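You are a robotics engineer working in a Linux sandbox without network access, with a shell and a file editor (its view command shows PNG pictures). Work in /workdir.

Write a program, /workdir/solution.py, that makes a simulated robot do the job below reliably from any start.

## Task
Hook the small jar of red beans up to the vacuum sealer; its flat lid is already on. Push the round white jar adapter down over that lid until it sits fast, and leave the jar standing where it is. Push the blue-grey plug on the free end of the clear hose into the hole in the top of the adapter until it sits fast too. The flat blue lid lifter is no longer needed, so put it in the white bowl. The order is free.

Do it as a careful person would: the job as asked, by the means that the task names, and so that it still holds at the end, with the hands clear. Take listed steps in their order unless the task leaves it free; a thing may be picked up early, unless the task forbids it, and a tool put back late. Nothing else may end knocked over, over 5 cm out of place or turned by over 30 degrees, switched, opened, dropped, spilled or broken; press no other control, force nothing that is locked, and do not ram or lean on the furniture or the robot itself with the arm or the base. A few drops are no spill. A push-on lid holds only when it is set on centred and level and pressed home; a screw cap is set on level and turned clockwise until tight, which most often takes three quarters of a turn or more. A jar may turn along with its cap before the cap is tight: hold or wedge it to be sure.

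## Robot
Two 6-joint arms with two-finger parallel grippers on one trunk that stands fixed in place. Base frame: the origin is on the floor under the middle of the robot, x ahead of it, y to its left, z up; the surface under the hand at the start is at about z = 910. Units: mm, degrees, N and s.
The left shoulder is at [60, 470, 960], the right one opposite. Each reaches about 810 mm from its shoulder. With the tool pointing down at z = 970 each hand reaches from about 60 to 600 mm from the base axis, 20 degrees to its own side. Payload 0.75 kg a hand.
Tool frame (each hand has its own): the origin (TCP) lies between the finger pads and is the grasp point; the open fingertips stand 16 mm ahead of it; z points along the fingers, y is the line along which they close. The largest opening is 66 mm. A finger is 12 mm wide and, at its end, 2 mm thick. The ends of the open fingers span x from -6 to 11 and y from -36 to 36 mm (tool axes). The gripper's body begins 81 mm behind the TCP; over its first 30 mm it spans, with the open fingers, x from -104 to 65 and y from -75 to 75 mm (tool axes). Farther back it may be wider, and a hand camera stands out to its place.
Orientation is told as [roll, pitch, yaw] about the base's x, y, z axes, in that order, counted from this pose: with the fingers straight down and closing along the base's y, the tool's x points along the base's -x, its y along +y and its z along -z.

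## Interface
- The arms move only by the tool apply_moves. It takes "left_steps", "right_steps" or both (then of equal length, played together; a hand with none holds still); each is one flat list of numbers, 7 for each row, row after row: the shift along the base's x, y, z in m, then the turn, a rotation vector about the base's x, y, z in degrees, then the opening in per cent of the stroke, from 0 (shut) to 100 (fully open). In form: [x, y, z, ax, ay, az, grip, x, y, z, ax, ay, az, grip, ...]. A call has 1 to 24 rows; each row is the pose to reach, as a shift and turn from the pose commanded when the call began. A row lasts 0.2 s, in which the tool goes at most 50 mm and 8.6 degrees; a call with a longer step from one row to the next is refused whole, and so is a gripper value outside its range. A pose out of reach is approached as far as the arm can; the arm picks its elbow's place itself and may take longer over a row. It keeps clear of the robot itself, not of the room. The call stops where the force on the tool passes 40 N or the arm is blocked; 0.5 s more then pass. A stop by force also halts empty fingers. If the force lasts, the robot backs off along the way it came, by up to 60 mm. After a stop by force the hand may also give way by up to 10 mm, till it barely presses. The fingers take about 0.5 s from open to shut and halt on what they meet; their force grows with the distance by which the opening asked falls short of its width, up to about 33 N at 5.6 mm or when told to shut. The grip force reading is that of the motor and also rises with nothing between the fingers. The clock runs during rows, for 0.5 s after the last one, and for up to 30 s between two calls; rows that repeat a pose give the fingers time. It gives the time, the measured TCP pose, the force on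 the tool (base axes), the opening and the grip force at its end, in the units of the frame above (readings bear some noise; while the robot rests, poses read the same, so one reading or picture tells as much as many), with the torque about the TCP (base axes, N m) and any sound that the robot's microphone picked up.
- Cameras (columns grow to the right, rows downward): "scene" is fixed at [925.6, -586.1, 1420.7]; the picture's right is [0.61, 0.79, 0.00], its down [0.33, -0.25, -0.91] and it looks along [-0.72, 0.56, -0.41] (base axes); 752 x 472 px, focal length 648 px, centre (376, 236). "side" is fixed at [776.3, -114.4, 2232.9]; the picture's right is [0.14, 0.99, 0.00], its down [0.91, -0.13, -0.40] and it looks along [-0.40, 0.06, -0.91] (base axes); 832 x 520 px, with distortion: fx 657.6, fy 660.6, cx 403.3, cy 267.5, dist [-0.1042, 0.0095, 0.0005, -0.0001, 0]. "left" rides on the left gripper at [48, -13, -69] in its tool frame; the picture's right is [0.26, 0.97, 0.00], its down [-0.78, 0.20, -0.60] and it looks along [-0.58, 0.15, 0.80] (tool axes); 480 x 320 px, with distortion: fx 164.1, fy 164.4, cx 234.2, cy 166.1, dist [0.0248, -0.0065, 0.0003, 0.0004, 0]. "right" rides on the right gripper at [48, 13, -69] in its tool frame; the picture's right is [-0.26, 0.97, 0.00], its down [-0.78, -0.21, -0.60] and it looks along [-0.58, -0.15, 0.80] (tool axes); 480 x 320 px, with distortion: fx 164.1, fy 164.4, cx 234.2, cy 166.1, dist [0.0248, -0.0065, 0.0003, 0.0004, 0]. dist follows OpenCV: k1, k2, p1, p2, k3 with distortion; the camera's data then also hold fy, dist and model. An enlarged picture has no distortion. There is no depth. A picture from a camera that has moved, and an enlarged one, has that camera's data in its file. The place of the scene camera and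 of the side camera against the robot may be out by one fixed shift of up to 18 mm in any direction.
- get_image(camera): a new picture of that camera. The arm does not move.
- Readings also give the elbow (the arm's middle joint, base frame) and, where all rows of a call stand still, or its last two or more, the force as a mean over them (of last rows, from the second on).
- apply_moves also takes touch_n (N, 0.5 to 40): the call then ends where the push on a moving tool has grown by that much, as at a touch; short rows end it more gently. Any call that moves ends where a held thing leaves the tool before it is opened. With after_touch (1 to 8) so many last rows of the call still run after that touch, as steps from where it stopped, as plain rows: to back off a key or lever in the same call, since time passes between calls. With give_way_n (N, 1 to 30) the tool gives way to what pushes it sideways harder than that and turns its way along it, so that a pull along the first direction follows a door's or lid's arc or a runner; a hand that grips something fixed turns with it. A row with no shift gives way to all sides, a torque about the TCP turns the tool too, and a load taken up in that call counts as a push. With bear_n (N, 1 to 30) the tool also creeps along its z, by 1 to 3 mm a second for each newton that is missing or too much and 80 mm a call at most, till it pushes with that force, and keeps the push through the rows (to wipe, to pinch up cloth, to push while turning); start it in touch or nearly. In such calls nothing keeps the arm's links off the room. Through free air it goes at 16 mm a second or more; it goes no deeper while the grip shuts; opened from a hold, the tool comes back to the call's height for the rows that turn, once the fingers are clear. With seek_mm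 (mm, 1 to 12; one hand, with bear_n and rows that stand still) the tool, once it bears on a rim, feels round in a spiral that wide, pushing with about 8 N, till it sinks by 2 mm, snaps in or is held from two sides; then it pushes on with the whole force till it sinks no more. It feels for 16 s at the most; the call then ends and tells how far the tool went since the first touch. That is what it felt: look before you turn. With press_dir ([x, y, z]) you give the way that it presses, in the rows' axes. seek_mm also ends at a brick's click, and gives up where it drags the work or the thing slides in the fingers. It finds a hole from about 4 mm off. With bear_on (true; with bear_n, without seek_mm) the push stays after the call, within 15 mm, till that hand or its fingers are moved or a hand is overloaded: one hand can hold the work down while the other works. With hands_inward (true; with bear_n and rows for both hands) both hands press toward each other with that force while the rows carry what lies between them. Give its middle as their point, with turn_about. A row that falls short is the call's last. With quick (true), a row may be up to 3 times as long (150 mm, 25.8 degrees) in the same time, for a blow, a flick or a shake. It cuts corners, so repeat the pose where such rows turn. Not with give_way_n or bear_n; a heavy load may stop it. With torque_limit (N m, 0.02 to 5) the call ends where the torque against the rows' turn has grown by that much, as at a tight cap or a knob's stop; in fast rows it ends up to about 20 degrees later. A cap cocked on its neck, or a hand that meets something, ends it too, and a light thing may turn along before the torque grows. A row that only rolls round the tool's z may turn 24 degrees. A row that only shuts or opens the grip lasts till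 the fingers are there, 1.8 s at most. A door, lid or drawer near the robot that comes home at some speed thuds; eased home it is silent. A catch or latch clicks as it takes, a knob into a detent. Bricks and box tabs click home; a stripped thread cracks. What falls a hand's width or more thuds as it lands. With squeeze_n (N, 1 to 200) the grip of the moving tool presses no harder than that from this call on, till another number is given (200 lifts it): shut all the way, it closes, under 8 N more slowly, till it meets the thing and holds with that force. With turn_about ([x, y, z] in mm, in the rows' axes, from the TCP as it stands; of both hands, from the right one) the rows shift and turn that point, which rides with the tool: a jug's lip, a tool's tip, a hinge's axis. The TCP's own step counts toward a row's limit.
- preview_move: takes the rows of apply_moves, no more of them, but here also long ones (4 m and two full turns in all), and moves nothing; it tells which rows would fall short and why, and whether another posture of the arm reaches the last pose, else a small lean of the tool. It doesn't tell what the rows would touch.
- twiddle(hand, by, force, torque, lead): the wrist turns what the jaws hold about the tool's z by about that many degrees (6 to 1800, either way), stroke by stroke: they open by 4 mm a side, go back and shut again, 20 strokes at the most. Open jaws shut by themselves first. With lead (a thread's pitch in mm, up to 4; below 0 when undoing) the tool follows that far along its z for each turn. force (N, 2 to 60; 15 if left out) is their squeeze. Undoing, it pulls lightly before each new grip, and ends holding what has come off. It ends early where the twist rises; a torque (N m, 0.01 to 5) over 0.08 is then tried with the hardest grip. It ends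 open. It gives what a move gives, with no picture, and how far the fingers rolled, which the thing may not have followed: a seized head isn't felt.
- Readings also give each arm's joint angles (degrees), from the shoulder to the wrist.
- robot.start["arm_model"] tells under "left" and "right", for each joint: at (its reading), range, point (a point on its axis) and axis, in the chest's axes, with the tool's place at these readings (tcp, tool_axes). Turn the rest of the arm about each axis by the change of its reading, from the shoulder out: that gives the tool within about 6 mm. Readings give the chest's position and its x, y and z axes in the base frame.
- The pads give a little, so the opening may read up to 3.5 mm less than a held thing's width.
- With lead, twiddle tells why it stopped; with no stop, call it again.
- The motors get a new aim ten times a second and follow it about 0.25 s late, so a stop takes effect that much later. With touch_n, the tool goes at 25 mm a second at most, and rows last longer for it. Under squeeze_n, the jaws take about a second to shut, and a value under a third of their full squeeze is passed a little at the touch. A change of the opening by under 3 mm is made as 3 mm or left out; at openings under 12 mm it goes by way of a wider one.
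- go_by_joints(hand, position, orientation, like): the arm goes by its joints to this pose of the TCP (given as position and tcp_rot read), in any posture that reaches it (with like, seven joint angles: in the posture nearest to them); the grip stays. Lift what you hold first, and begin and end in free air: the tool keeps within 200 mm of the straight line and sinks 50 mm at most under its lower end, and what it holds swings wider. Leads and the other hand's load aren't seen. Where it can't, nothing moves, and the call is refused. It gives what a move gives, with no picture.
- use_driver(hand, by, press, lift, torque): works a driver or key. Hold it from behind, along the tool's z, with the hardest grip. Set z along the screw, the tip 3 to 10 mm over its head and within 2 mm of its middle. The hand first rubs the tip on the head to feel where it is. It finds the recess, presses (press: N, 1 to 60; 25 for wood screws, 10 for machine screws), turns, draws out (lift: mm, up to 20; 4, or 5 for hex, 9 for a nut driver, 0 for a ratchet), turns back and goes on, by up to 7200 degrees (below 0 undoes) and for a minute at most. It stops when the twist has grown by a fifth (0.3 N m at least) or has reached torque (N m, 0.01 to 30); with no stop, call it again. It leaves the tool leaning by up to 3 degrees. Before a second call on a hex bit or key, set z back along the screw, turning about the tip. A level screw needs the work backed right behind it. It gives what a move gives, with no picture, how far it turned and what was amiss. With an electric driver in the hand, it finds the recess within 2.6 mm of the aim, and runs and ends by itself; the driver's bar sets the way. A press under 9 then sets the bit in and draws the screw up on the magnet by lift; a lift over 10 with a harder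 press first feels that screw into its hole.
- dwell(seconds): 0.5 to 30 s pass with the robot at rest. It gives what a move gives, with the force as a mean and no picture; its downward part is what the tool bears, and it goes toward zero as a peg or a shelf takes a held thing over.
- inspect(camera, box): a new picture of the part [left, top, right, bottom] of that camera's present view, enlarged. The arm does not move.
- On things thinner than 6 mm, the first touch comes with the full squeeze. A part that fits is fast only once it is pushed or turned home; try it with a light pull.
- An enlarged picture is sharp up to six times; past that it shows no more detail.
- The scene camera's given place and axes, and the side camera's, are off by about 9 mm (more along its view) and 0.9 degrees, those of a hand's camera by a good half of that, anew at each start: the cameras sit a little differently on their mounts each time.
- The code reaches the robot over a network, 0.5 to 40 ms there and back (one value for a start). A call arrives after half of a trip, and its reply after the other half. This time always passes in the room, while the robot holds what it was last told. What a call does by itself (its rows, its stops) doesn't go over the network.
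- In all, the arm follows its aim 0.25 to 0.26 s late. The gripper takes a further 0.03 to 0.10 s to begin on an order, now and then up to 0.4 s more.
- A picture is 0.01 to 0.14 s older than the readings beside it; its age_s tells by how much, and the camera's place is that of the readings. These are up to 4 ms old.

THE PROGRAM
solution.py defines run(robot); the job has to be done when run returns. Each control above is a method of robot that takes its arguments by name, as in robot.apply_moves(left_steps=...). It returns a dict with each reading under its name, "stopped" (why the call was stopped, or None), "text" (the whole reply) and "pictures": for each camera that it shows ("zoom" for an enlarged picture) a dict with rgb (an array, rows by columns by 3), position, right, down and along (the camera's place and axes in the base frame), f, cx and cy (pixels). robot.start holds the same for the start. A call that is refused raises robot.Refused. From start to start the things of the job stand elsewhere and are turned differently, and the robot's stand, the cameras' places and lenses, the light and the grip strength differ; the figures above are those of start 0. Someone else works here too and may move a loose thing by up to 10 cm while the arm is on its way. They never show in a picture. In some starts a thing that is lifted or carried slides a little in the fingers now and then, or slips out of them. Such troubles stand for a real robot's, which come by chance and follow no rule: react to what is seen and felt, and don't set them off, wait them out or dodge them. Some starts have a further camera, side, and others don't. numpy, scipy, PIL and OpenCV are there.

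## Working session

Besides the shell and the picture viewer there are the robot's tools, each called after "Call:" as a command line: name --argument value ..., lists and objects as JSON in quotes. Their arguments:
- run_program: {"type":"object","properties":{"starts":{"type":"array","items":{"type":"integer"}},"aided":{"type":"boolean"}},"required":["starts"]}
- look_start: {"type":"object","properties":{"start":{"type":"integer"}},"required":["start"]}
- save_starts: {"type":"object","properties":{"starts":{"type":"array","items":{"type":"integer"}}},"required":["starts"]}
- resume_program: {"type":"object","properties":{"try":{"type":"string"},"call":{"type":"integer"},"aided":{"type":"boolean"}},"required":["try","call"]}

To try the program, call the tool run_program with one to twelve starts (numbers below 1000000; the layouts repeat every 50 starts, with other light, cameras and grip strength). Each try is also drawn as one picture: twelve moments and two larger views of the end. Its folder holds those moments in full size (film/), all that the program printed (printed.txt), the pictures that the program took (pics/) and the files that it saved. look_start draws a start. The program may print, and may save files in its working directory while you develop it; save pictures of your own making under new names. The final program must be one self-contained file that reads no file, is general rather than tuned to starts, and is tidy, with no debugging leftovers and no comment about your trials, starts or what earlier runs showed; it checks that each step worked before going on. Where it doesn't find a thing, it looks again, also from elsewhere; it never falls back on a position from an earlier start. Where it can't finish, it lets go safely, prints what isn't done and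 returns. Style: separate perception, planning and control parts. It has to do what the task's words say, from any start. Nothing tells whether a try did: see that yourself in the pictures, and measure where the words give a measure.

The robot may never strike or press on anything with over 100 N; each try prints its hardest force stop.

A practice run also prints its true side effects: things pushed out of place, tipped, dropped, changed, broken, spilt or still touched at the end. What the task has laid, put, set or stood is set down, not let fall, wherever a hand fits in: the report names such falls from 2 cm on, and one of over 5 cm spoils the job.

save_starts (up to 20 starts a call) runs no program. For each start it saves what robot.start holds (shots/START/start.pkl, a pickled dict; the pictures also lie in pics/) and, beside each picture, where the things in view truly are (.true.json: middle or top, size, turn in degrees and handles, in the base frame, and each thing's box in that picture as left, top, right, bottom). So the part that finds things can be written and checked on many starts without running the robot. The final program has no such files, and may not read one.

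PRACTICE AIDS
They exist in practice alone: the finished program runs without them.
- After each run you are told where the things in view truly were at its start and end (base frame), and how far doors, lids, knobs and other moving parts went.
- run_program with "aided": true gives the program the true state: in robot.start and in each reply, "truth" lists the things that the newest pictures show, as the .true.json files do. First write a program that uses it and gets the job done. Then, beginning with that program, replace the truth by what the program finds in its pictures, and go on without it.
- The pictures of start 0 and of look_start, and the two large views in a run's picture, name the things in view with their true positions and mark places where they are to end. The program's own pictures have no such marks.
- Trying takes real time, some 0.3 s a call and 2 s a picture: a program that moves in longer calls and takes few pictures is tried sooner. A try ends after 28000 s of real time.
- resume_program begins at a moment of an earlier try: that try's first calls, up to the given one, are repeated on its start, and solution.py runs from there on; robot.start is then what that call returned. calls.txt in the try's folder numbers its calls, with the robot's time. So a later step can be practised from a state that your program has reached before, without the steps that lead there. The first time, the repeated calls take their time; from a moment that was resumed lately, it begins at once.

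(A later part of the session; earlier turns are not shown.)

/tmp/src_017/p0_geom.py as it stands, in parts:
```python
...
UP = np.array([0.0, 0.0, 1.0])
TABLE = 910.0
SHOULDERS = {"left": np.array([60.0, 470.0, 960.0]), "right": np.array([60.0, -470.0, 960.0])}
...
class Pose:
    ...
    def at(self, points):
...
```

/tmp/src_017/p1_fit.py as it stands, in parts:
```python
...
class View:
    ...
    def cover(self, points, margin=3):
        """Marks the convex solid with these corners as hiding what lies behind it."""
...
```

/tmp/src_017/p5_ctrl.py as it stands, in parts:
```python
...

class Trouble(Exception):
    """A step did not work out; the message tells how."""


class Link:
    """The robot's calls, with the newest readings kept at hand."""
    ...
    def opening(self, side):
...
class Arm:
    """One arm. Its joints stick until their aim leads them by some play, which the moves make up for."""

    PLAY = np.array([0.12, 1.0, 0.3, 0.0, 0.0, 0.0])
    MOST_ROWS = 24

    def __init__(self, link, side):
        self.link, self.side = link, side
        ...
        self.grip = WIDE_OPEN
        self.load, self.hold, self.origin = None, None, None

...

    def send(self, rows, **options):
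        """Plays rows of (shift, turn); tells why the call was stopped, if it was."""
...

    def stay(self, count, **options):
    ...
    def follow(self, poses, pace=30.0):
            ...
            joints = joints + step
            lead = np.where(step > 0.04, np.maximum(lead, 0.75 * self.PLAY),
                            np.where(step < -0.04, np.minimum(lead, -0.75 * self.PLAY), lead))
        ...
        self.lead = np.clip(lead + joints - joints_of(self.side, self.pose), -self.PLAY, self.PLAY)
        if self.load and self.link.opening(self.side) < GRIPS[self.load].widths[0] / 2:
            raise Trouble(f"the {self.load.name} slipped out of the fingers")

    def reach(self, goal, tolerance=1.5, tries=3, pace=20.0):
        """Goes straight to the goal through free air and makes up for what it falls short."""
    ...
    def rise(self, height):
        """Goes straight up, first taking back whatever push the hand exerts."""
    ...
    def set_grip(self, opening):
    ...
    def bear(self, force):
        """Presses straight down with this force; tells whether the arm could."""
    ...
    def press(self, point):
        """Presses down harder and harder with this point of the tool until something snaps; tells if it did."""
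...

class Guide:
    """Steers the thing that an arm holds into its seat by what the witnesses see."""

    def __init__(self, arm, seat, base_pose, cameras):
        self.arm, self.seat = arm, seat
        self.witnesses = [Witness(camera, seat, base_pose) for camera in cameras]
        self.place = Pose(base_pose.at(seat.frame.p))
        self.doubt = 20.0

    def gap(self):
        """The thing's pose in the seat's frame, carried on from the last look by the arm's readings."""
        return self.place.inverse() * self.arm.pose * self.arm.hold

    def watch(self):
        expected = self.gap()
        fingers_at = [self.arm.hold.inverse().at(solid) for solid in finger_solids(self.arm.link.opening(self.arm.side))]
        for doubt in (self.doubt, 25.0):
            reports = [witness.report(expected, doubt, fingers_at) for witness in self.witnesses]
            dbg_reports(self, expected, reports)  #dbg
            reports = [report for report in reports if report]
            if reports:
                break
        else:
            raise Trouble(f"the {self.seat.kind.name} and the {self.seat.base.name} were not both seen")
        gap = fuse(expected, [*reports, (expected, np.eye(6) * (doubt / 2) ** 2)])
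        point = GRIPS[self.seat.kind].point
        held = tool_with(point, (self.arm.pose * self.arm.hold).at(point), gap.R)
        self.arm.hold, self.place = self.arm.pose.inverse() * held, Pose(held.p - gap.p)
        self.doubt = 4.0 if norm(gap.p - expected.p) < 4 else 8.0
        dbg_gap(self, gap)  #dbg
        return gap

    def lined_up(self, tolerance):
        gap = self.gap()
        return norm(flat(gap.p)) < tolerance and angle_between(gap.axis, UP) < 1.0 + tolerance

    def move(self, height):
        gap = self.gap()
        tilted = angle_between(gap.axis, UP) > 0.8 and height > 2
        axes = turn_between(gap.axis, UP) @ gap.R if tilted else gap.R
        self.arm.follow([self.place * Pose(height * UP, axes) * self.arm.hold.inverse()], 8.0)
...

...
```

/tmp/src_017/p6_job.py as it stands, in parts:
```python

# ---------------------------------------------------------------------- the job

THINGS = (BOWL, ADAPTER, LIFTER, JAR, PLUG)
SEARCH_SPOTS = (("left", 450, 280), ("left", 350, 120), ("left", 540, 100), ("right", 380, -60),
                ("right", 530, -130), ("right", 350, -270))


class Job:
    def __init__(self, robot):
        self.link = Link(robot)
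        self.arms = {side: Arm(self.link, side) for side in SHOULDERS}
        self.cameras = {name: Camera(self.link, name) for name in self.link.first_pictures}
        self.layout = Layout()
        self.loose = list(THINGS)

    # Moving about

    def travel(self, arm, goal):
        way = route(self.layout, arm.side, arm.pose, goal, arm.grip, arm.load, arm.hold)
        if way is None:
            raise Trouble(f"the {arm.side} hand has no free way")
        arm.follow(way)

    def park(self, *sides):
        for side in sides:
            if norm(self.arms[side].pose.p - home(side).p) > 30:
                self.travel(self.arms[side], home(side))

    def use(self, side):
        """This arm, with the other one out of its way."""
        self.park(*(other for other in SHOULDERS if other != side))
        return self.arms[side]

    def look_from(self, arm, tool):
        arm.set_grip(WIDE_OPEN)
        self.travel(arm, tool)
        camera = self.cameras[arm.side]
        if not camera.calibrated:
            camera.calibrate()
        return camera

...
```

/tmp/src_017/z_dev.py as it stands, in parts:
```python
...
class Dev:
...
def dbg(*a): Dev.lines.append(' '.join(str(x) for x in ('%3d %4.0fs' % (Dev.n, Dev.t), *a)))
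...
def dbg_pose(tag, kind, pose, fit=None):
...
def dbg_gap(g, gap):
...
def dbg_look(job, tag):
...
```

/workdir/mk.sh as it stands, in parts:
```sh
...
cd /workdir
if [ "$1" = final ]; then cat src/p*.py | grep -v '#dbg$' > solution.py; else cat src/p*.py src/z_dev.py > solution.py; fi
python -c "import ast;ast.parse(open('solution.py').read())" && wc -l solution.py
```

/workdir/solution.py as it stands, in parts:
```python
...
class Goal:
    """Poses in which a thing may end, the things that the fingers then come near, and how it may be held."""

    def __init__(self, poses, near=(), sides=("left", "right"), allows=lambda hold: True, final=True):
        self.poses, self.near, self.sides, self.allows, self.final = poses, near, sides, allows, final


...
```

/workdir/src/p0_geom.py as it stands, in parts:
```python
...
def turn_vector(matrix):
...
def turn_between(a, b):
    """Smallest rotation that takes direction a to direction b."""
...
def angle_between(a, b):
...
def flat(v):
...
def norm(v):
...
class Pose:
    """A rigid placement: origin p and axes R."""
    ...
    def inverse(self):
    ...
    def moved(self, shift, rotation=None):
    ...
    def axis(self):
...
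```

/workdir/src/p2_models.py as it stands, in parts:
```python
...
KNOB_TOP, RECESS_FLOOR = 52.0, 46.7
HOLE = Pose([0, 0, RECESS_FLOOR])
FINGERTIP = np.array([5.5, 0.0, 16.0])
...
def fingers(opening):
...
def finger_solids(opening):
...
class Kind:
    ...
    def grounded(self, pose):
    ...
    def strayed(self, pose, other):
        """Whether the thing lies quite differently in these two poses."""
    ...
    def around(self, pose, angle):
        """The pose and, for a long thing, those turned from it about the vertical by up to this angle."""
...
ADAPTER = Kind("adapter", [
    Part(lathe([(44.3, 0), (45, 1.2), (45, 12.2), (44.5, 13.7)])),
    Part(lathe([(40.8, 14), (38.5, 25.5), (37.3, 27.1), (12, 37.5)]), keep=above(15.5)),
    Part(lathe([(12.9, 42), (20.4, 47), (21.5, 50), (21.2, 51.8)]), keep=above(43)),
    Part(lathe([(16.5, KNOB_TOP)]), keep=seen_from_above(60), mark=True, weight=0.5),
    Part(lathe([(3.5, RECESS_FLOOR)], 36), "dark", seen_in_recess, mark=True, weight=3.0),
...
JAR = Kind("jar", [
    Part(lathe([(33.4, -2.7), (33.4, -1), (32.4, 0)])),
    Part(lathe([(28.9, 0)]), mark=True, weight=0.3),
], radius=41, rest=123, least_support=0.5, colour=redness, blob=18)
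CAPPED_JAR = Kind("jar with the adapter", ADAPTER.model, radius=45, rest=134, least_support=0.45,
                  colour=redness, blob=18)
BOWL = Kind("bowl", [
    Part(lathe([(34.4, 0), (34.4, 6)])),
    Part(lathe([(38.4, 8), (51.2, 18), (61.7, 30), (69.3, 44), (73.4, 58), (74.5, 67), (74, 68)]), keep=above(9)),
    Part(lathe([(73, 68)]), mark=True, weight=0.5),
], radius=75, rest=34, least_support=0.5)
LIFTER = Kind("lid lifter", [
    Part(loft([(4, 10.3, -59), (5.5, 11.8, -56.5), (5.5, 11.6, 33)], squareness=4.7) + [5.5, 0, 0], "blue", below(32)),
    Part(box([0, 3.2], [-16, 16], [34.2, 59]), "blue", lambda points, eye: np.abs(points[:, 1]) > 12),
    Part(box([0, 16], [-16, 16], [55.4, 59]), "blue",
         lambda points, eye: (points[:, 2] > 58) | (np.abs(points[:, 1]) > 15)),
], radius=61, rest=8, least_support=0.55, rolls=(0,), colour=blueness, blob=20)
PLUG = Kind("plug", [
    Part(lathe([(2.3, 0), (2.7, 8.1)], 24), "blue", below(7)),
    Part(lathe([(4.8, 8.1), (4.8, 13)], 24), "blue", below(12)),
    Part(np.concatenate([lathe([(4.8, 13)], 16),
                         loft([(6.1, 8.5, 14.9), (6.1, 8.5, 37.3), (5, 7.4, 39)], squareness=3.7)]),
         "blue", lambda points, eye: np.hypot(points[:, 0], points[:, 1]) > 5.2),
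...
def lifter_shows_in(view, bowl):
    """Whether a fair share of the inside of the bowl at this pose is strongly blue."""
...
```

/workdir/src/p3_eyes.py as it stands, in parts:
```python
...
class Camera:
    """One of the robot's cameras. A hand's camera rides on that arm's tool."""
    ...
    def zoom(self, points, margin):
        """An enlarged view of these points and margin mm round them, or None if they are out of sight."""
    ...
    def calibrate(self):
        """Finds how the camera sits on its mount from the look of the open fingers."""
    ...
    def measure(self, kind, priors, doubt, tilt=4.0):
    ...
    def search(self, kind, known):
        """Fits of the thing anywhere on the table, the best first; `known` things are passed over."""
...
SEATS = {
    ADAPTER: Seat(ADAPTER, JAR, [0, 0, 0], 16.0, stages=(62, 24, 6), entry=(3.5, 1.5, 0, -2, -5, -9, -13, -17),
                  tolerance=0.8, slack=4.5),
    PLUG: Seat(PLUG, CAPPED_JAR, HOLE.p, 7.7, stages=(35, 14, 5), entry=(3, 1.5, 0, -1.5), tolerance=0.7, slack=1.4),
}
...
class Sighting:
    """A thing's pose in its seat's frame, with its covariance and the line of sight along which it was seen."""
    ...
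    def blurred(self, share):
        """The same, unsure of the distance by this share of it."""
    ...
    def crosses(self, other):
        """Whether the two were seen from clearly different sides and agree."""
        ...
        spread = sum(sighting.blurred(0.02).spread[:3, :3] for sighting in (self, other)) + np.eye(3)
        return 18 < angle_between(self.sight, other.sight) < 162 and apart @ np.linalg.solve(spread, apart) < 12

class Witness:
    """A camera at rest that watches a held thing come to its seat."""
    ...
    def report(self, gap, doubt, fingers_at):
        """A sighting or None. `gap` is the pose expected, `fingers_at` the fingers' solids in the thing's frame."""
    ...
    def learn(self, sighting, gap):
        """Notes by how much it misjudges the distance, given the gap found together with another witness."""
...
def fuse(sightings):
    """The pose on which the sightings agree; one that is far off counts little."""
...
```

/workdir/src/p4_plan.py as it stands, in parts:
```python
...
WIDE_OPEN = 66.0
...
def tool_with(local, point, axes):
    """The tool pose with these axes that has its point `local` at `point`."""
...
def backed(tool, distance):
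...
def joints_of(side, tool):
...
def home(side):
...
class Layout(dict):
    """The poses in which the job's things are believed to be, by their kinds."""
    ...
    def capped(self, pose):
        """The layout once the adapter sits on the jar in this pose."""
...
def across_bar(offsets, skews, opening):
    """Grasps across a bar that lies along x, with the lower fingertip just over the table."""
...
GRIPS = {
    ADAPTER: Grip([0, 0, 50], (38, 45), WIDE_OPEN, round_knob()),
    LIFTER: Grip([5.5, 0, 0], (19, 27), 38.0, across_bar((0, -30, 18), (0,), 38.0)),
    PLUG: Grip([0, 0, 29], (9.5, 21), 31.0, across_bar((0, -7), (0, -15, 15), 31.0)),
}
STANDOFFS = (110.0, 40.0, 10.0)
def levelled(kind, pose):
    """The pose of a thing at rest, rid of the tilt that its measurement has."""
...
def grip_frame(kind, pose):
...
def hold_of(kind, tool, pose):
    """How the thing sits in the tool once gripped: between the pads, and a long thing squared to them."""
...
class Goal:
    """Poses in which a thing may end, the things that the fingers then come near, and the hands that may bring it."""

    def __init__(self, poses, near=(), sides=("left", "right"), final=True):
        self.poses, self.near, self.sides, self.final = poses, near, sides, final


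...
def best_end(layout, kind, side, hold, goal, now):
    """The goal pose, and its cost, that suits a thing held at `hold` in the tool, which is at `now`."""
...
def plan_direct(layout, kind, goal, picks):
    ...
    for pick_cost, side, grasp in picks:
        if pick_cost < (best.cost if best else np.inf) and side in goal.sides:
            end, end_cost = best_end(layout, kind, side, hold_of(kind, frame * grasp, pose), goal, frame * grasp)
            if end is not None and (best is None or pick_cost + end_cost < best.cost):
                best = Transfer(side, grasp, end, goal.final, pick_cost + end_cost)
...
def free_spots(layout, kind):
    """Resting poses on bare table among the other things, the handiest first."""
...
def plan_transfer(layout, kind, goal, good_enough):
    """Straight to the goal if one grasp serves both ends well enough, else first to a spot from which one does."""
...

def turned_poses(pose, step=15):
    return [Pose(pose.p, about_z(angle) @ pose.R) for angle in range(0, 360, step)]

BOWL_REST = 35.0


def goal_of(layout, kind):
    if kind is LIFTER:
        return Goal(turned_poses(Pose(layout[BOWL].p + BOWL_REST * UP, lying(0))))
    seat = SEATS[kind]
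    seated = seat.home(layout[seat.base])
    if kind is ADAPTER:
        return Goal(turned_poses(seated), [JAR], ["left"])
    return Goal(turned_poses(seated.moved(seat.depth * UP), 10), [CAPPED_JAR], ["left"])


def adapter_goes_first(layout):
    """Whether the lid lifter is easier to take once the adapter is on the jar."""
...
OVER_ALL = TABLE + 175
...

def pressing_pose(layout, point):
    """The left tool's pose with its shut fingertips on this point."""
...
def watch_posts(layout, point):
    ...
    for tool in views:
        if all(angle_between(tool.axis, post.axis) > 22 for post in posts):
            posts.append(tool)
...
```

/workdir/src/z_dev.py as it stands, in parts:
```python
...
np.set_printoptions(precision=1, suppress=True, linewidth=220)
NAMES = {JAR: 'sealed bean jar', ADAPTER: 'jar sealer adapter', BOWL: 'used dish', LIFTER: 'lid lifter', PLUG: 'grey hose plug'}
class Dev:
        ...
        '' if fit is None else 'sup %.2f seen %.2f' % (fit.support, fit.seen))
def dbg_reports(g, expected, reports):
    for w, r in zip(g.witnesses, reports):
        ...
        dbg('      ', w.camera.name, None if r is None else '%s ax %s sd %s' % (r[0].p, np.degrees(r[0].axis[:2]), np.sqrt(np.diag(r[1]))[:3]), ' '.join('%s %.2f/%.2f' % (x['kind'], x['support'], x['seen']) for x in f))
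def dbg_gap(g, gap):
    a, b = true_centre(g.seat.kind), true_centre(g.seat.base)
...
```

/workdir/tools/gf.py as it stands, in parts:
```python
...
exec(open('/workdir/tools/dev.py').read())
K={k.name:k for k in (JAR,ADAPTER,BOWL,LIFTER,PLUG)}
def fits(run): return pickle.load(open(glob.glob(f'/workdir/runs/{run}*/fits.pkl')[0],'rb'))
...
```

```bash
cd /workdir && python - <<'E'
def sub(path, old, new, count=1):
    s=open(path).read(); assert old in s, (path, old[:60]); open(path,'w').write(s.replace(old,new,count))
p='src/p4_plan.py'
sub(p,'across_bar((0, -7), (0, -15, 15), 31.0)','across_bar((0, 4, -7), (0, -15, 15), 31.0)')
sub(p,'''    """Poses in which a thing may end, the things that the fingers then come near, and the hands that may bring it."""

    def __init__(self, poses, near=(), sides=("left", "right"), final=True):
        self.poses, self.near, self.sides, self.final = poses, near, sides, final
''','''    """Poses in which a thing may end, the things that the fingers then come near, and how it may be held."""

    def __init__(self, poses, near=(), sides=("left", "right"), allows=lambda hold: True, final=True):
        self.poses, self.near, self.sides, self.allows, self.final = poses, near, sides, allows, final
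''')
sub(p,'''        if pick_cost < (best.cost if best else np.inf) and side in goal.sides:
            end, end_cost = best_end(layout, kind, side, hold_of(kind, frame * grasp, pose), goal, frame * grasp)
''','''        if best and pick_cost > best.cost:
            break
        hold = hold_of(kind, frame * grasp, pose)
        if side in goal.sides and goal.allows(hold):
            end, end_cost = best_end(layout, kind, side, hold, goal, frame * grasp)
''')
sub(p,'''10), [CAPPED_JAR], ["left"])
''','''10), [CAPPED_JAR], ["left"], clears_knob)
''')
sub(p,'''BOWL_REST = 35.0

''','''BOWL_REST = 35.0


def clears_knob(hold):
    """Whether fingers that hold the plug like this stay over the adapter's knob when the plug is home."""
    finger = finger_solids(16)[0]
    edges = hold.inverse().at(np.concatenate(np.linspace(finger[:4], finger[4:8], 26)))
    over_knob = np.hypot(edges[:, 0], edges[:, 1]) < 22
    return edges[over_knob, 2].min() - SEATS[PLUG].depth > KNOB_TOP - RECESS_FLOOR + 2.5

''')
sub(p,'angle_between(tool.axis, post.axis) > 22','angle_between(tool.axis, post.axis) > 18')
sub('src/p3_eyes.py','18 < angle_between(self.sight, other.sight) < 162','15 < angle_between(self.sight, other.sight) < 165')

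p='src/p5_ctrl.py'
sub(p,'''class Trouble(Exception):
    """A step did not work out; the message tells how."""


''','')
sub(p,'np.array([0.12, 1.0, 0.3, 0.0, 0.0, 0.0])','np.array([0.12, 0.88, 0.48, 0.2, 0.2, 0.2])')
sub(p,'0.75 * self.PLAY','0.92 * self.PLAY',2)
sub(p,'''        if self.load and self.link.opening(self.side) < GRIPS[self.load].widths[0] / 2:
''','''        if self.load and self.is_empty():
''')
sub(p,'''    def send(self, rows''','''    def is_empty(self):
        return self.link.opening(self.side) < 3

    def send(self, rows''')
s=open(p).read()
s=s[:s.index('class Guide:')]+'''class Guide:
    """Steers the thing that an arm holds into its seat by what the witnesses see."""

    def __init__(self, arm, seat, base_pose):
        self.arm, self.seat, self.base_pose = arm, seat, base_pose
        self.place = Pose(base_pose.at(seat.frame.p))
        self.witnesses, self.doubt = [], 25.0

    def gap(self):
        """The thing's pose in the seat's frame, carried on from the last look by the arm's readings."""
        return self.place.inverse() * self.arm.pose * self.arm.hold

    def ask(self, witness, doubt):
        solids = finger_solids(self.arm.link.opening(self.arm.side))
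        sighting = witness.report(self.gap(), doubt, [self.arm.hold.inverse().at(solid) for solid in solids])
        dbg_report(witness, sighting)  #dbg
        return sighting

    def muster(self, cameras):
        """Takes on one camera after another as a witness until two views agree."""
        sightings = {}
        for camera in cameras:
            self.witnesses = [witness for witness in self.witnesses if witness.camera is not camera]
            witness = Witness(camera, self.seat, self.base_pose)
            sighting = self.ask(witness, self.doubt)
            if sighting:
                self.witnesses.append(witness)
                for other in sightings:
                    if sighting.crosses(sightings[other]):
                        self.witnesses = [each for each in self.witnesses if each in (witness, other)]
                        self.believe({witness: sighting, other: sightings[other]})
                        return
                sightings[witness] = sighting
        self.witnesses = self.witnesses[:1]
        if not self.witnesses:
            raise Trouble(f"the {self.seat.kind.name} and the {self.seat.base.name} were not both seen")
        self.believe({witness: sightings[witness] for witness in self.witnesses})

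    def believe(self, sightings):
        """Corrects the hold and the seat's place by these witnesses' sightings."""
        expected, paired = self.gap(), len(sightings) > 1
        gap = fuse([Sighting(expected, np.eye(6) * (self.doubt / 3) ** 2),
                    *(sighting.blurred(0.015 if paired else 0.004) for sighting in sightings.values())])
        if paired:
            for witness, sighting in sightings.items():
                witness.learn(sighting, gap)
        point = GRIPS[self.seat.kind].point
        held = tool_with(point, (self.arm.pose * self.arm.hold).at(point), gap.R)
        self.arm.hold, self.place = self.arm.pose.inverse() * held, Pose(held.p - gap.p)
        self.doubt = 4.0 if norm(gap.p - expected.p) < 4 else 8.0
        dbg_gap(self, gap)  #dbg

    def watch(self):
        for self.doubt in (self.doubt, 25.0):
            sightings = {witness: self.ask(witness, self.doubt) for witness in self.witnesses}
            if any(sightings.values()):
                self.believe({witness: sighting for witness, sighting in sightings.items() if sighting})
                return self.gap()
        raise Trouble(f"the {self.seat.kind.name} was lost from sight")

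    def lined_up(self, tolerance):
        gap = self.gap()
        return norm(flat(gap.p)) < tolerance and angle_between(gap.axis, UP) < 1.0 + tolerance

    def move(self, height):
        gap = self.gap()
        tilted = angle_between(gap.axis, UP) > 0.8 and height > 4
        axes = turn_between(gap.axis, UP) @ gap.R if tilted else gap.R
        self.arm.follow([self.place * Pose(height * UP, axes) * self.arm.hold.inverse()], 8.0)
        dbg('     move', height, self.gap().p, '%.1f' % angle_between(self.gap().axis, UP))  #dbg

    def line_up(self, height):
        tolerance = self.seat.tolerance + (height - self.seat.stages[-1]) / 12
        for _ in range(4):
            for _ in range(3):
                self.move(height)
                if self.lined_up(0.7 * tolerance) and abs(self.gap().p[2] - height) < 1 + tolerance:
                    break
            self.watch()
            if self.lined_up(tolerance):
                break

    def enter(self):
        """Lowers the thing step by step; tells whether it got down and stayed in line."""
        slack, snaps = self.seat.slack, self.arm.link.snaps
        for height in self.seat.entry:
            self.move(height)
            if self.arm.link.snaps > snaps:
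                return True
            if self.gap().p[2] > height + slack + 1.5:
                return False
        gap = self.watch()
        return gap.p[2] < self.seat.entry[-1] + slack + 1.5 and norm(flat(gap.p)) < slack

    def entries(self, tries):
        """Lines the thing up and enters it, yielding when it is in; asked again, it backs out and starts anew."""
        for height in self.seat.stages:
            self.line_up(height)
        for _ in range(tries):
            if self.enter():
                yield
            self.arm.rise(self.seat.stages[-1] + 3 - self.gap().p[2])
            self.doubt = 8.0
            self.watch()
            self.line_up(self.seat.stages[-1])
        raise Trouble(f"the {self.seat.kind.name} did not go into its seat")
'''
open(p,'w').write(s)

open('src/p6_job.py','w').write('''

# ---------------------------------------------------------------------- the job

SEARCH_SPOTS = (("left", 450, 280), ("left", 350, 120), ("left", 540, 100), ("right", 380, -60),
                ("right", 530, -130), ("right", 350, -270))
MOST_TROUBLES = 5


class Job:
    def __init__(self, robot):
        self.link = Link(robot)
        self.arms = {side: Arm(self.link, side) for side in SHOULDERS}
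        self.cameras = {name: Camera(self.link, name) for name in self.link.first_pictures}
        self.layout = Layout()
        self.steps = {LIFTER: self.stow_lifter, ADAPTER: self.fit_adapter, PLUG: self.fit_plug}
        self.done, self.handled = set(), set()

    # Moving about

    def travel(self, arm, goal):
        way = route(self.layout, arm.side, arm.pose, goal, arm.grip, arm.load, arm.hold)
        if way is None:
            raise Trouble(f"the {arm.side} hand has no free way")
        arm.follow(way)

    def park(self, *sides):
        for side in sides:
            if norm(self.arms[side].pose.p - home(side).p) > 30:
                self.travel(self.arms[side], home(side))

    def use(self, side):
        """This arm, with the other one out of its way."""
        self.park(*(other for other in SHOULDERS if other != side))
        return self.arms[side]

    def look_from(self, arm, tool):
        self.travel(arm, tool)
        arm.set_grip(WIDE_OPEN)
        camera = self.cameras[arm.side]
        if not camera.calibrated:
            camera.calibrate()
        return camera

    # Finding things

    def survey(self):
        """Places the things that still matter, roughly by the scene camera and then exactly by a hand's camera."""
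        kinds = [BOWL, LIFTER] * (LIFTER not in self.done)
        kinds += [CAPPED_JAR, PLUG] if ADAPTER in self.done else [ADAPTER, JAR, PLUG]
        kinds = [kind for kind in kinds if PLUG not in self.done or kind in (BOWL, LIFTER)]
        self.park(*SHOULDERS)
        before, glimpses = self.layout, Layout({kind: self.layout[kind] for kind in self.layout if kind not in kinds})
        for kind in kinds:
            for pose in self.candidates(self.cameras["scene"], kind, glimpses)[:1]:
                glimpses[kind] = pose
                dbg_pose('glimpse', kind, pose)  #dbg
        self.layout = Layout({**before, **glimpses})
        for kind in kinds:
            if kind is JAR and self.adapter_lies_on_jar():
                self.layout[JAR] = before[JAR]
            elif kind is LIFTER and kind in self.handled and self.bowl_holds_lifter():
                self.finish(LIFTER)
            elif not (any(self.check(kind, pose) for pose in self.hunches(kind, glimpses, before)) or self.find(kind)):
                self.layout.pop(kind, None)

    def hunches(self, kind, glimpses, before):
        """Where to look for the thing first."""
        poses = [layout[kind] for layout in (glimpses, before) if kind in layout]
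        if kind is ADAPTER and kind in self.handled and JAR in before:
            poses.insert(len(poses) - 1, Pose(before[JAR].p - 8 * UP))
        return poses

    def adapter_lies_on_jar(self):
        return ADAPTER in self.handled and ADAPTER in self.layout and self.layout[ADAPTER].p[2] > TABLE + 70

    @staticmethod
    def candidates(camera, kind, known):
        poses = [kind.grounded(fit.pose) for fit in camera.search(kind, known)]
        return [pose for pose in poses if known.gap(flat(pose.at(kind.middle))[None], [kind]) > 3]

    def check(self, kind, pose):
        """Measures the thing from a hand near this pose and notes it there; gives that hand's camera, or None."""
        views = lookouts(self.layout, pose.at(kind.middle), SHOULDERS, (25, 10, 40), (190, 250, 310), OVER_ALL,
                         [kind, JAR] if kind is ADAPTER else [kind])
        for side, tool in views[:1] + views[5:6]:
            camera = self.look_from(self.use(side), tool)
            fit = camera.measure(kind, kind.around(pose, 24), 35)
            if fit and fit.seen > 0.6:
                self.layout[kind] = levelled(kind, fit.pose)
                dbg_pose('check ' + side, kind, fit.pose, fit)  #dbg
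                return camera
        return None

    def viewpoints(self):
        """The fixed cameras, then the hands' cameras from one place after another."""
        for camera in self.cameras.values():
            if not camera.on_hand:
                self.park(*SHOULDERS)
                yield camera
        for side, x, y in SEARCH_SPOTS:
            for _, tool in lookouts(self.layout, np.array([x, y, TABLE]), [side], (25, 40, 10), (360, 320), OVER_ALL,
                                    list(self.layout))[:1]:
                yield self.look_from(self.use(side), tool)

    def find(self, kind):
        """Looks for the thing all over the table; tells whether it was found."""
        dbg('FIND', kind.name)  #dbg
        return any(self.check(kind, pose) for camera in self.viewpoints()
                   for pose in self.candidates(camera, kind, self.layout))

    def bowl_holds_lifter(self):
        camera = BOWL in self.layout and self.check(BOWL, self.layout[BOWL])
        view = camera and camera.zoom(self.layout[BOWL].at(BOWL.corners), 5)
        return bool(view) and lifter_shows_in(view, self.layout[BOWL])

    # Taking and setting down

    def take(self, kind, transfer):
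        """Closes in on the thing by sight and grips it; tells False if it is not where it was planned for."""
        arm, grip, planned = self.use(transfer.side), GRIPS[kind], self.layout[kind]

        def aim(standoff):
            return backed(grip_frame(kind, self.layout[kind]) * transfer.grasp, standoff)

        dbg('take', kind.name, transfer.side, 'final', transfer.final, 'cost %.1f' % transfer.cost, joints_of(arm.side, aim(0)).round())  #dbg
        if not self.cameras[arm.side].calibrated:
            self.look_from(arm, home(arm.side))
        arm.set_grip(grip.opening)
        self.travel(arm, aim(STANDOFFS[0]))
        for standoff, doubt in zip(STANDOFFS, (25, 10, 5)):
            for _ in range(3):
                arm.reach(aim(standoff), 1.0 + standoff / 15)
                fit = self.cameras[arm.side].measure(kind, kind.around(self.layout[kind], 12 * (doubt > 20)), doubt)
                if fit is None or kind.strayed(planned, fit.pose):
                    arm.follow([backed(arm.pose, STANDOFFS[0] - standoff)])
                    return False
                self.layout[kind] = levelled(kind, fit.pose)
                dbg_pose('standoff %d' % standoff, kind, fit.pose, fit)  #dbg
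                if norm(arm.pose.p - aim(standoff).p) < 2.5 + standoff / 5:
                    break
        arm.reach(aim(0), 1.2, tries=2, pace=6.0)
        dbg('miss', arm.pose.inverse().at(aim(0).p))  #dbg
        self.handled.add(kind)
        arm.set_grip(0)
        dbg('width', self.link.opening(arm.side))  #dbg
        if not grip.widths[0] < self.link.opening(arm.side) < grip.widths[1]:
            arm.set_grip(grip.opening)
            arm.follow([aim(STANDOFFS[0])])
            raise Trouble(f"the fingers missed the {kind.name}")
        arm.load, arm.hold = kind, hold_of(kind, arm.pose, self.layout[kind])
        arm.rise(30)
        return True

    def review_hold(self, arm):
        """Measures anew how the load sits in the fingers."""
        fit = self.cameras[arm.side].measure(arm.load, [arm.pose * arm.hold], 10)
        dbg('hold', arm.hold.p, turn_vector(arm.hold.R), fit and ((arm.pose.inverse() * fit.pose).p, turn_vector((arm.pose.inverse() * fit.pose).R), round(fit.support, 2), round(fit.seen, 2)))  #dbg
        if fit:
            arm.hold = hold_of(arm.load, arm.pose, fit.pose)

    def let_go(self, arm):
        kind = arm.load
        self.layout[kind] = arm.pose * arm.hold
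        arm.set_grip(GRIPS[kind].opening)
        arm.follow([backed(arm.pose, 30), backed(arm.pose, 60).moved(20 * UP)], 12.0)

    def set_down(self, arm, pose):
        """Lowers the load to this pose, in which it rests, and lets go."""
        self.review_hold(arm)
        tool = pose * arm.hold.inverse()
        arm.reach(tool.moved(10 * UP), 2.0)
        arm.follow([tool.moved(-2 * UP)], 4.0)
        dbg_look(self, 'lowered')  #dbg
        self.let_go(arm)
        dbg_look(self, 'released')  #dbg

    def put_on_table(self, arm, pose):
        self.travel(arm, pose.moved(35 * UP) * arm.hold.inverse())
        self.set_down(arm, pose)

    def fetch(self, kind):
        """Takes the thing in a grasp that serves its goal, first moving it to a handier spot if need be."""
        for attempt in range(6):
            transfer = plan_transfer(self.layout, kind, goal_of(self.layout, kind), 4.0 + 1.5 * attempt)
            if transfer is None:
                raise Trouble(f"there is no room to take the {kind.name}")
            if not self.take(kind, transfer):
                dbg('NOT WHERE PLANNED')  #dbg
                self.survey()
            elif transfer.final:
                return self.arms[transfer.side]
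            else:
                self.put_on_table(self.arms[transfer.side], transfer.end)
                if not self.check(kind, self.layout[kind]):
                    self.survey()
        raise Trouble(f"the {kind.name} could not be taken")

    def carry(self, arm, height):
        """Brings the load to this height over its goal; gives its pose at the goal."""
        end, _ = best_end(self.layout, arm.load, arm.side, arm.hold, goal_of(self.layout, arm.load), arm.pose)
        if end is None:
            raise Trouble(f"the {arm.load.name} cannot be brought to its place in this grasp")
        self.travel(arm, end.moved(height * UP) * arm.hold.inverse())
        dbg('carried', arm.load.name, joints_of(arm.side, arm.pose).round())  #dbg
        return end

    def onlookers(self, point):
        """The cameras that may watch the left hand at this point, each brought to its post when it is asked for."""
        posts = watch_posts(self.layout, point)
        for index, post in enumerate(posts or [None]):
            if post:
                yield self.look_from(self.arms["right"], post)
            if index == 0:
                yield self.cameras["scene"]
        if "side" in self.cameras:
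            yield self.cameras["side"]

    def guide(self, arm):
        """Brings the load over its seat; gives a guide with witnesses for the rest of the way."""
        seat = SEATS[arm.load]
        self.carry(arm, seat.stages[0] + (seat.depth if arm.load is ADAPTER else 0))
        guide = Guide(arm, seat, self.layout[seat.base])
        guide.muster(self.onlookers(guide.place.p))
        return guide

    # The steps

    def stow_lifter(self):
        arm = self.fetch(LIFTER)
        camera = self.cameras[arm.side]
        end = self.carry(arm, 75)
        for height, doubt in ((75, 25), (35, 10)):
            arm.reach(end.moved(height * UP) * arm.hold.inverse(), 3.0)
            view = camera.zoom(self.layout[BOWL].at(BOWL.corners), doubt)
            if view:
                view.cover((arm.pose * arm.hold).at(LIFTER.corners), 8)
            fit = camera.fit(view, BOWL, [self.layout[BOWL]], doubt)
            if fit is None:
                raise Trouble("the bowl was not seen under the lid lifter")
            dbg_pose('bowl', BOWL, fit.pose, fit)  #dbg
            self.layout[BOWL] = Pose(fit.pose.at([0, 0, BOWL_REST]) - BOWL_REST * UP)
            end = Pose(self.layout[BOWL].p + BOWL_REST * UP, end.R)
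        self.set_down(arm, end)
        if not self.bowl_holds_lifter():
            raise Trouble("the lid lifter is not in the bowl")
        self.finish(LIFTER)

    def fit_adapter(self):
        arm = self.fetch(ADAPTER)
        snaps = self.link.snaps
        next(self.guide(arm).entries(5))
        self.let_go(arm)
        dbg_look(self, 'adapter released')  #dbg
        for _ in range(2):
            if self.link.snaps == snaps:
                self.press_adapter(arm)
        dbg_look(self, 'adapter pressed')  #dbg
        if self.link.snaps == snaps:
            raise Trouble("the adapter did not snap onto the lid")

    def press_adapter(self, arm):
        """Presses on the middle of the adapter with the shut fingertips."""
        arm.set_grip(0)
        for height, doubt in ((45, 15), (14, 6)):
            arm.reach(pressing_pose(self.layout[ADAPTER].at(HOLE.p) + height * UP), 2.0)
            fit = self.cameras[arm.side].measure(ADAPTER, [self.layout[ADAPTER]], doubt)
            if fit is None:
                raise Trouble("the adapter was not seen on the jar")
            dbg_pose('press look', ADAPTER, fit.pose, fit)  #dbg
            self.layout[ADAPTER] = levelled(ADAPTER, fit.pose)
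        hole = self.layout[ADAPTER].at(HOLE.p)
        arm.reach(pressing_pose(hole + 7 * UP), 1.2)
        arm.follow([pressing_pose(hole)], 4.0)
        arm.press(FINGERTIP)
        arm.rise(60)

    def fit_plug(self):
        arm = self.fetch(PLUG)
        snaps = self.link.snaps
        for _ in self.guide(arm).entries(5):
            if self.link.snaps > snaps or arm.press(arm.hold.p):
                break
        self.finish(PLUG)
        arm.bear(2)
        self.let_go(arm)
        dbg_look(self, 'plug released')  #dbg

    def finish(self, kind):
        self.done.add(kind)
        if kind is ADAPTER:
            self.layout = self.layout.capped(Pose(self.layout[ADAPTER].p))
        else:
            self.layout.pop(kind, None)

    def clear_hands(self):
        """Sets down what is still held and parks the hands."""
        for arm in self.arms.values():
            if arm.load:
                arm.stay(4)
                if arm.is_empty() or arm.load in self.done:
                    arm.set_grip(GRIPS[arm.load].opening)
            if norm(arm.pose.p - home(arm.side).p) > 30:
                arm.rise(20)
        for arm in self.arms.values():
            if arm.load:
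                self.put_on_table(self.use(arm.side), resting_place(self.layout, arm.load, arm.side, arm.hold, arm.pose))
        self.park(*SHOULDERS)

    def next_step(self, troubles):
        """The thing to deal with next, or None; one that gave trouble waits for the others."""
        order = (ADAPTER, LIFTER, PLUG) if adapter_goes_first(self.layout) else (LIFTER, ADAPTER, PLUG)
        open_steps = [kind for kind in order if kind not in self.done and troubles[kind] < MOST_TROUBLES
                      and (kind is not PLUG or ADAPTER in self.done)]
        return min(open_steps, key=lambda kind: troubles[kind] // 2, default=None)

    def do(self):
        troubles, surveyed = collections.Counter(), False
        while kind := self.next_step(troubles):
            try:
                if surveyed:
                    self.steps[kind]()
                else:
                    self.clear_hands()
                    self.survey()
                    surveyed = True
            except Trouble as trouble:
                print(f"Trouble: {trouble}")
                dbg('TROUBLE', trouble)  #dbg
                troubles[kind] += 1
                surveyed = False
            if self.link.snaps and ADAPTER not in self.done and ADAPTER in self.layout:
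                self.finish(ADAPTER)
        try:
            self.clear_hands()
        except Trouble as trouble:
            print(f"Trouble: {trouble}")
        for kind in self.steps:
            if kind not in self.done:
                print(f"Not done: the {kind.name} is not in its place")


def run(robot):
    Job(robot).do()
''')
p='src/p4_plan.py'
sub(p,'def pressing_pose(layout, point):','def pressing_pose(point):')
sub(p,'''def turned_poses(''','''def resting_place(layout, kind, side, hold, now):
    """Where a thing in the hand can be put back on the table: where it was taken, or else on a free spot."""
    taken_at = layout[kind]
    spots = [taken_at] * int(taken_at.at(kind.middle)[2] < TABLE + kind.rest + 15) + free_spots(layout, kind)
    for spot in spots:
        end, _ = best_end(layout, kind, side, hold, Goal([spot] if kind.long else turned_poses(spot)), now)
        if end is not None:
            return end
    raise Trouble(f"there is no room to set the {kind.name} down")


def turned_poses(''')
sub('src/p5_ctrl.py','self.load, self.hold, self.origin = None, None, None','self.load, self.hold = None, None')
p='src/z_dev.py'
sub(p,"NAMES = {JAR:","NAMES = {CAPPED_JAR: 'jar sealer adapter', JAR:")
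s=open(p).read()
a=s.index('def dbg_reports'); b=s.index('def dbg_gap')
s=s[:a]+'''def dbg_report(w, r):
    f = [x for x in Dev.fits[-2:] if x['cam'] == w.camera.name]
    dbg('      ', w.camera.name, None if r is None else '%s ax %s sd %s over %s' % (r.pose.p, np.degrees(r.pose.axis[:2]), np.sqrt(np.diag(r.spread))[:3], w.overshoot), ' '.join('%s %.2f/%.2f' % (x['kind'][:7], x['support'], x['seen']) for x in f))
'''+s[b:]
open(p,'w').write(s)
sub('tools/gf.py','(JAR,ADAPTER,BOWL,LIFTER,PLUG)','(JAR,ADAPTER,BOWL,LIFTER,PLUG,CAPPED_JAR)')
E
./mk.sh dev; (python /tmp/k.py 0 25 > /tmp/k1.txt &  python /tmp/k.py 25 50 > /tmp/k2.txt; wait); cat /tmp/k1.txt /tmp/k2.txt | awk -F'|' '{print $1 $4}'
```

```text
1791 solution.py
 0  l 102/  9>-100/ 80 c1.0 g50 w3 3s
 1  l  87/ 13>-110/ 88 c3.5 g24* w3 2s
 2  l -78/  9>-100/ 80 c1.0 g41 w3 2s
 3  l 102/ 29> 102/ 29 c0.4 g42 RELAY[59 12] l 102/  0>-100/ 90 c1.8 g38 w3 2s
 4  l 102/  0>-100/ 90 c1.2 g41 w3 2s
 5  l 102/  0>-100/ 90 c1.5 g31 w3 3s
 6  l -78/  9>-120/ 80 c0.8 g76 w3 3s
 7  l -75/ 17>-120/100 c2.3 g42* w3 3s
 8  l -78/ 20> -90/ 70 c0.7 g74 w3 3s
 9  l 102/ 29> 102/ 29 c0.4 g39 RELAY[59 12] l 102/  0>-110/ 90 c1.6 g32 w3 3s
10  l -78/  9>-110/ 80 c0.9 g71 w3 2s
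11  l -78/  9>-110/ 80 c0.9 g49 w3 3s
12  l -78/  9>-120/100 c2.4 g32 w3 2s
13  l -80/ 17>-100/100 c2.8 g29* w3 3s
14  l -78/  9>-120/ 80 c0.8 g76 w3 3s
15  l -78/ 29> -90/ 60 c0.6 g45 w3 2s
16  l 102/  9>-100/ 80 c1.2 g50 w3 3s
17  l 102/ 29> 102/ 29 c0.5 g37 RELAY[59 12] l -78/  9>-110/100 c1.9 g38 w3 3s
18  l -78/  0>-130/ 90 c1.1 g43 w3 3s
19  l  87/  0>-110/ 90 c2.2 g31* w3 2s
20  l -75/ 17>-130/100 c3.1 g34* w3 2s
21  l 102/ 29> 102/ 29 c0.2 g45 RELAY[59 12] l 102/  0>-100/ 90 c2.0 g26 w3 3s
22  l -78/ 20> -90/ 70 c0.6 g72 w3 2s
23  l -78/ 20> -80/ 70 c0.6 g74 w3 3s
24  l -78/  0>-130/ 90 c1.0 g46 w3 3s
25  l -78/  9>-120/ 80 c0.8 g76 w3 2s
26  l -78/  9>-110/ 80 c0.8 g42 w3 5s
27  l -78/ 29> -80/ 60 c0.6 g45 w3 2s
28  l  87/ 13>-110/ 88 c3.7 g21* w3 2s
29  l -75/ 17>-120/100 c2.5 g38* w3 2s
30  l 102/  0>-100/ 90 c1.0 g45 w3 3s
31  l 102/  0>-100/ 90 c1.2 g37 w3 3s
32  l -78/ 20> -90/ 70 c1.0 g34 w3 3s
33  l -81/ 41> -78/ 38 c3.6 g23* RELAY[59 12] l 102/  0>-100/ 90 c2.0 g34 w3 3s
34  l  87/ 13>-110/ 88 c3.8 g21* w3 2s
35  l 102/  0>-100/ 90 c1.2 g48 w3 2s
36  l 102/ 29> 102/ 29 c0.1 g45 RELAY[-59 -12] l 102/  0> -90/ 90 c1.5 g33 w3 3s
37  l 102/ 13>-110/ 90 c1.8 g42* w3 3s
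38  l -78/ 20> -80/ 70 c0.7 g74 w3 3s
39  l 102/  0>-110/ 90 c1.1 g46 w3 3s
40  l 102/  0>-100/ 90 c1.6 g34 w3 3s
41  l 102/  0> -90/ 90 c2.5 g20 w3 3s
42  l 102/  0>-100/ 90 c1.1 g46 w3 2s
43  l -89/ 51> -78/ 49 c4.9 g15* RELAY[59 12] l -75/ 17> -90/100 c2.6 g37* w3 4s
44  l 102/ 29> 102/ 29 c0.2 g42 RELAY[59 12] l 102/  0>-100/ 90 c1.5 g33 w3 3s
45  l -78/ 20> -80/ 70 c0.6 g74 w3 3s
46  l -75/ 17>-120/100 c2.5 g38* w3 2s
47  l 102/  0>-100/ 90 c1.1 g53 w3 2s
48  l -78/  9>-130/100 c1.8 g46 w3 3s
49  l 102/  0>-100/ 90 c1.3 g57 w3 2s
```

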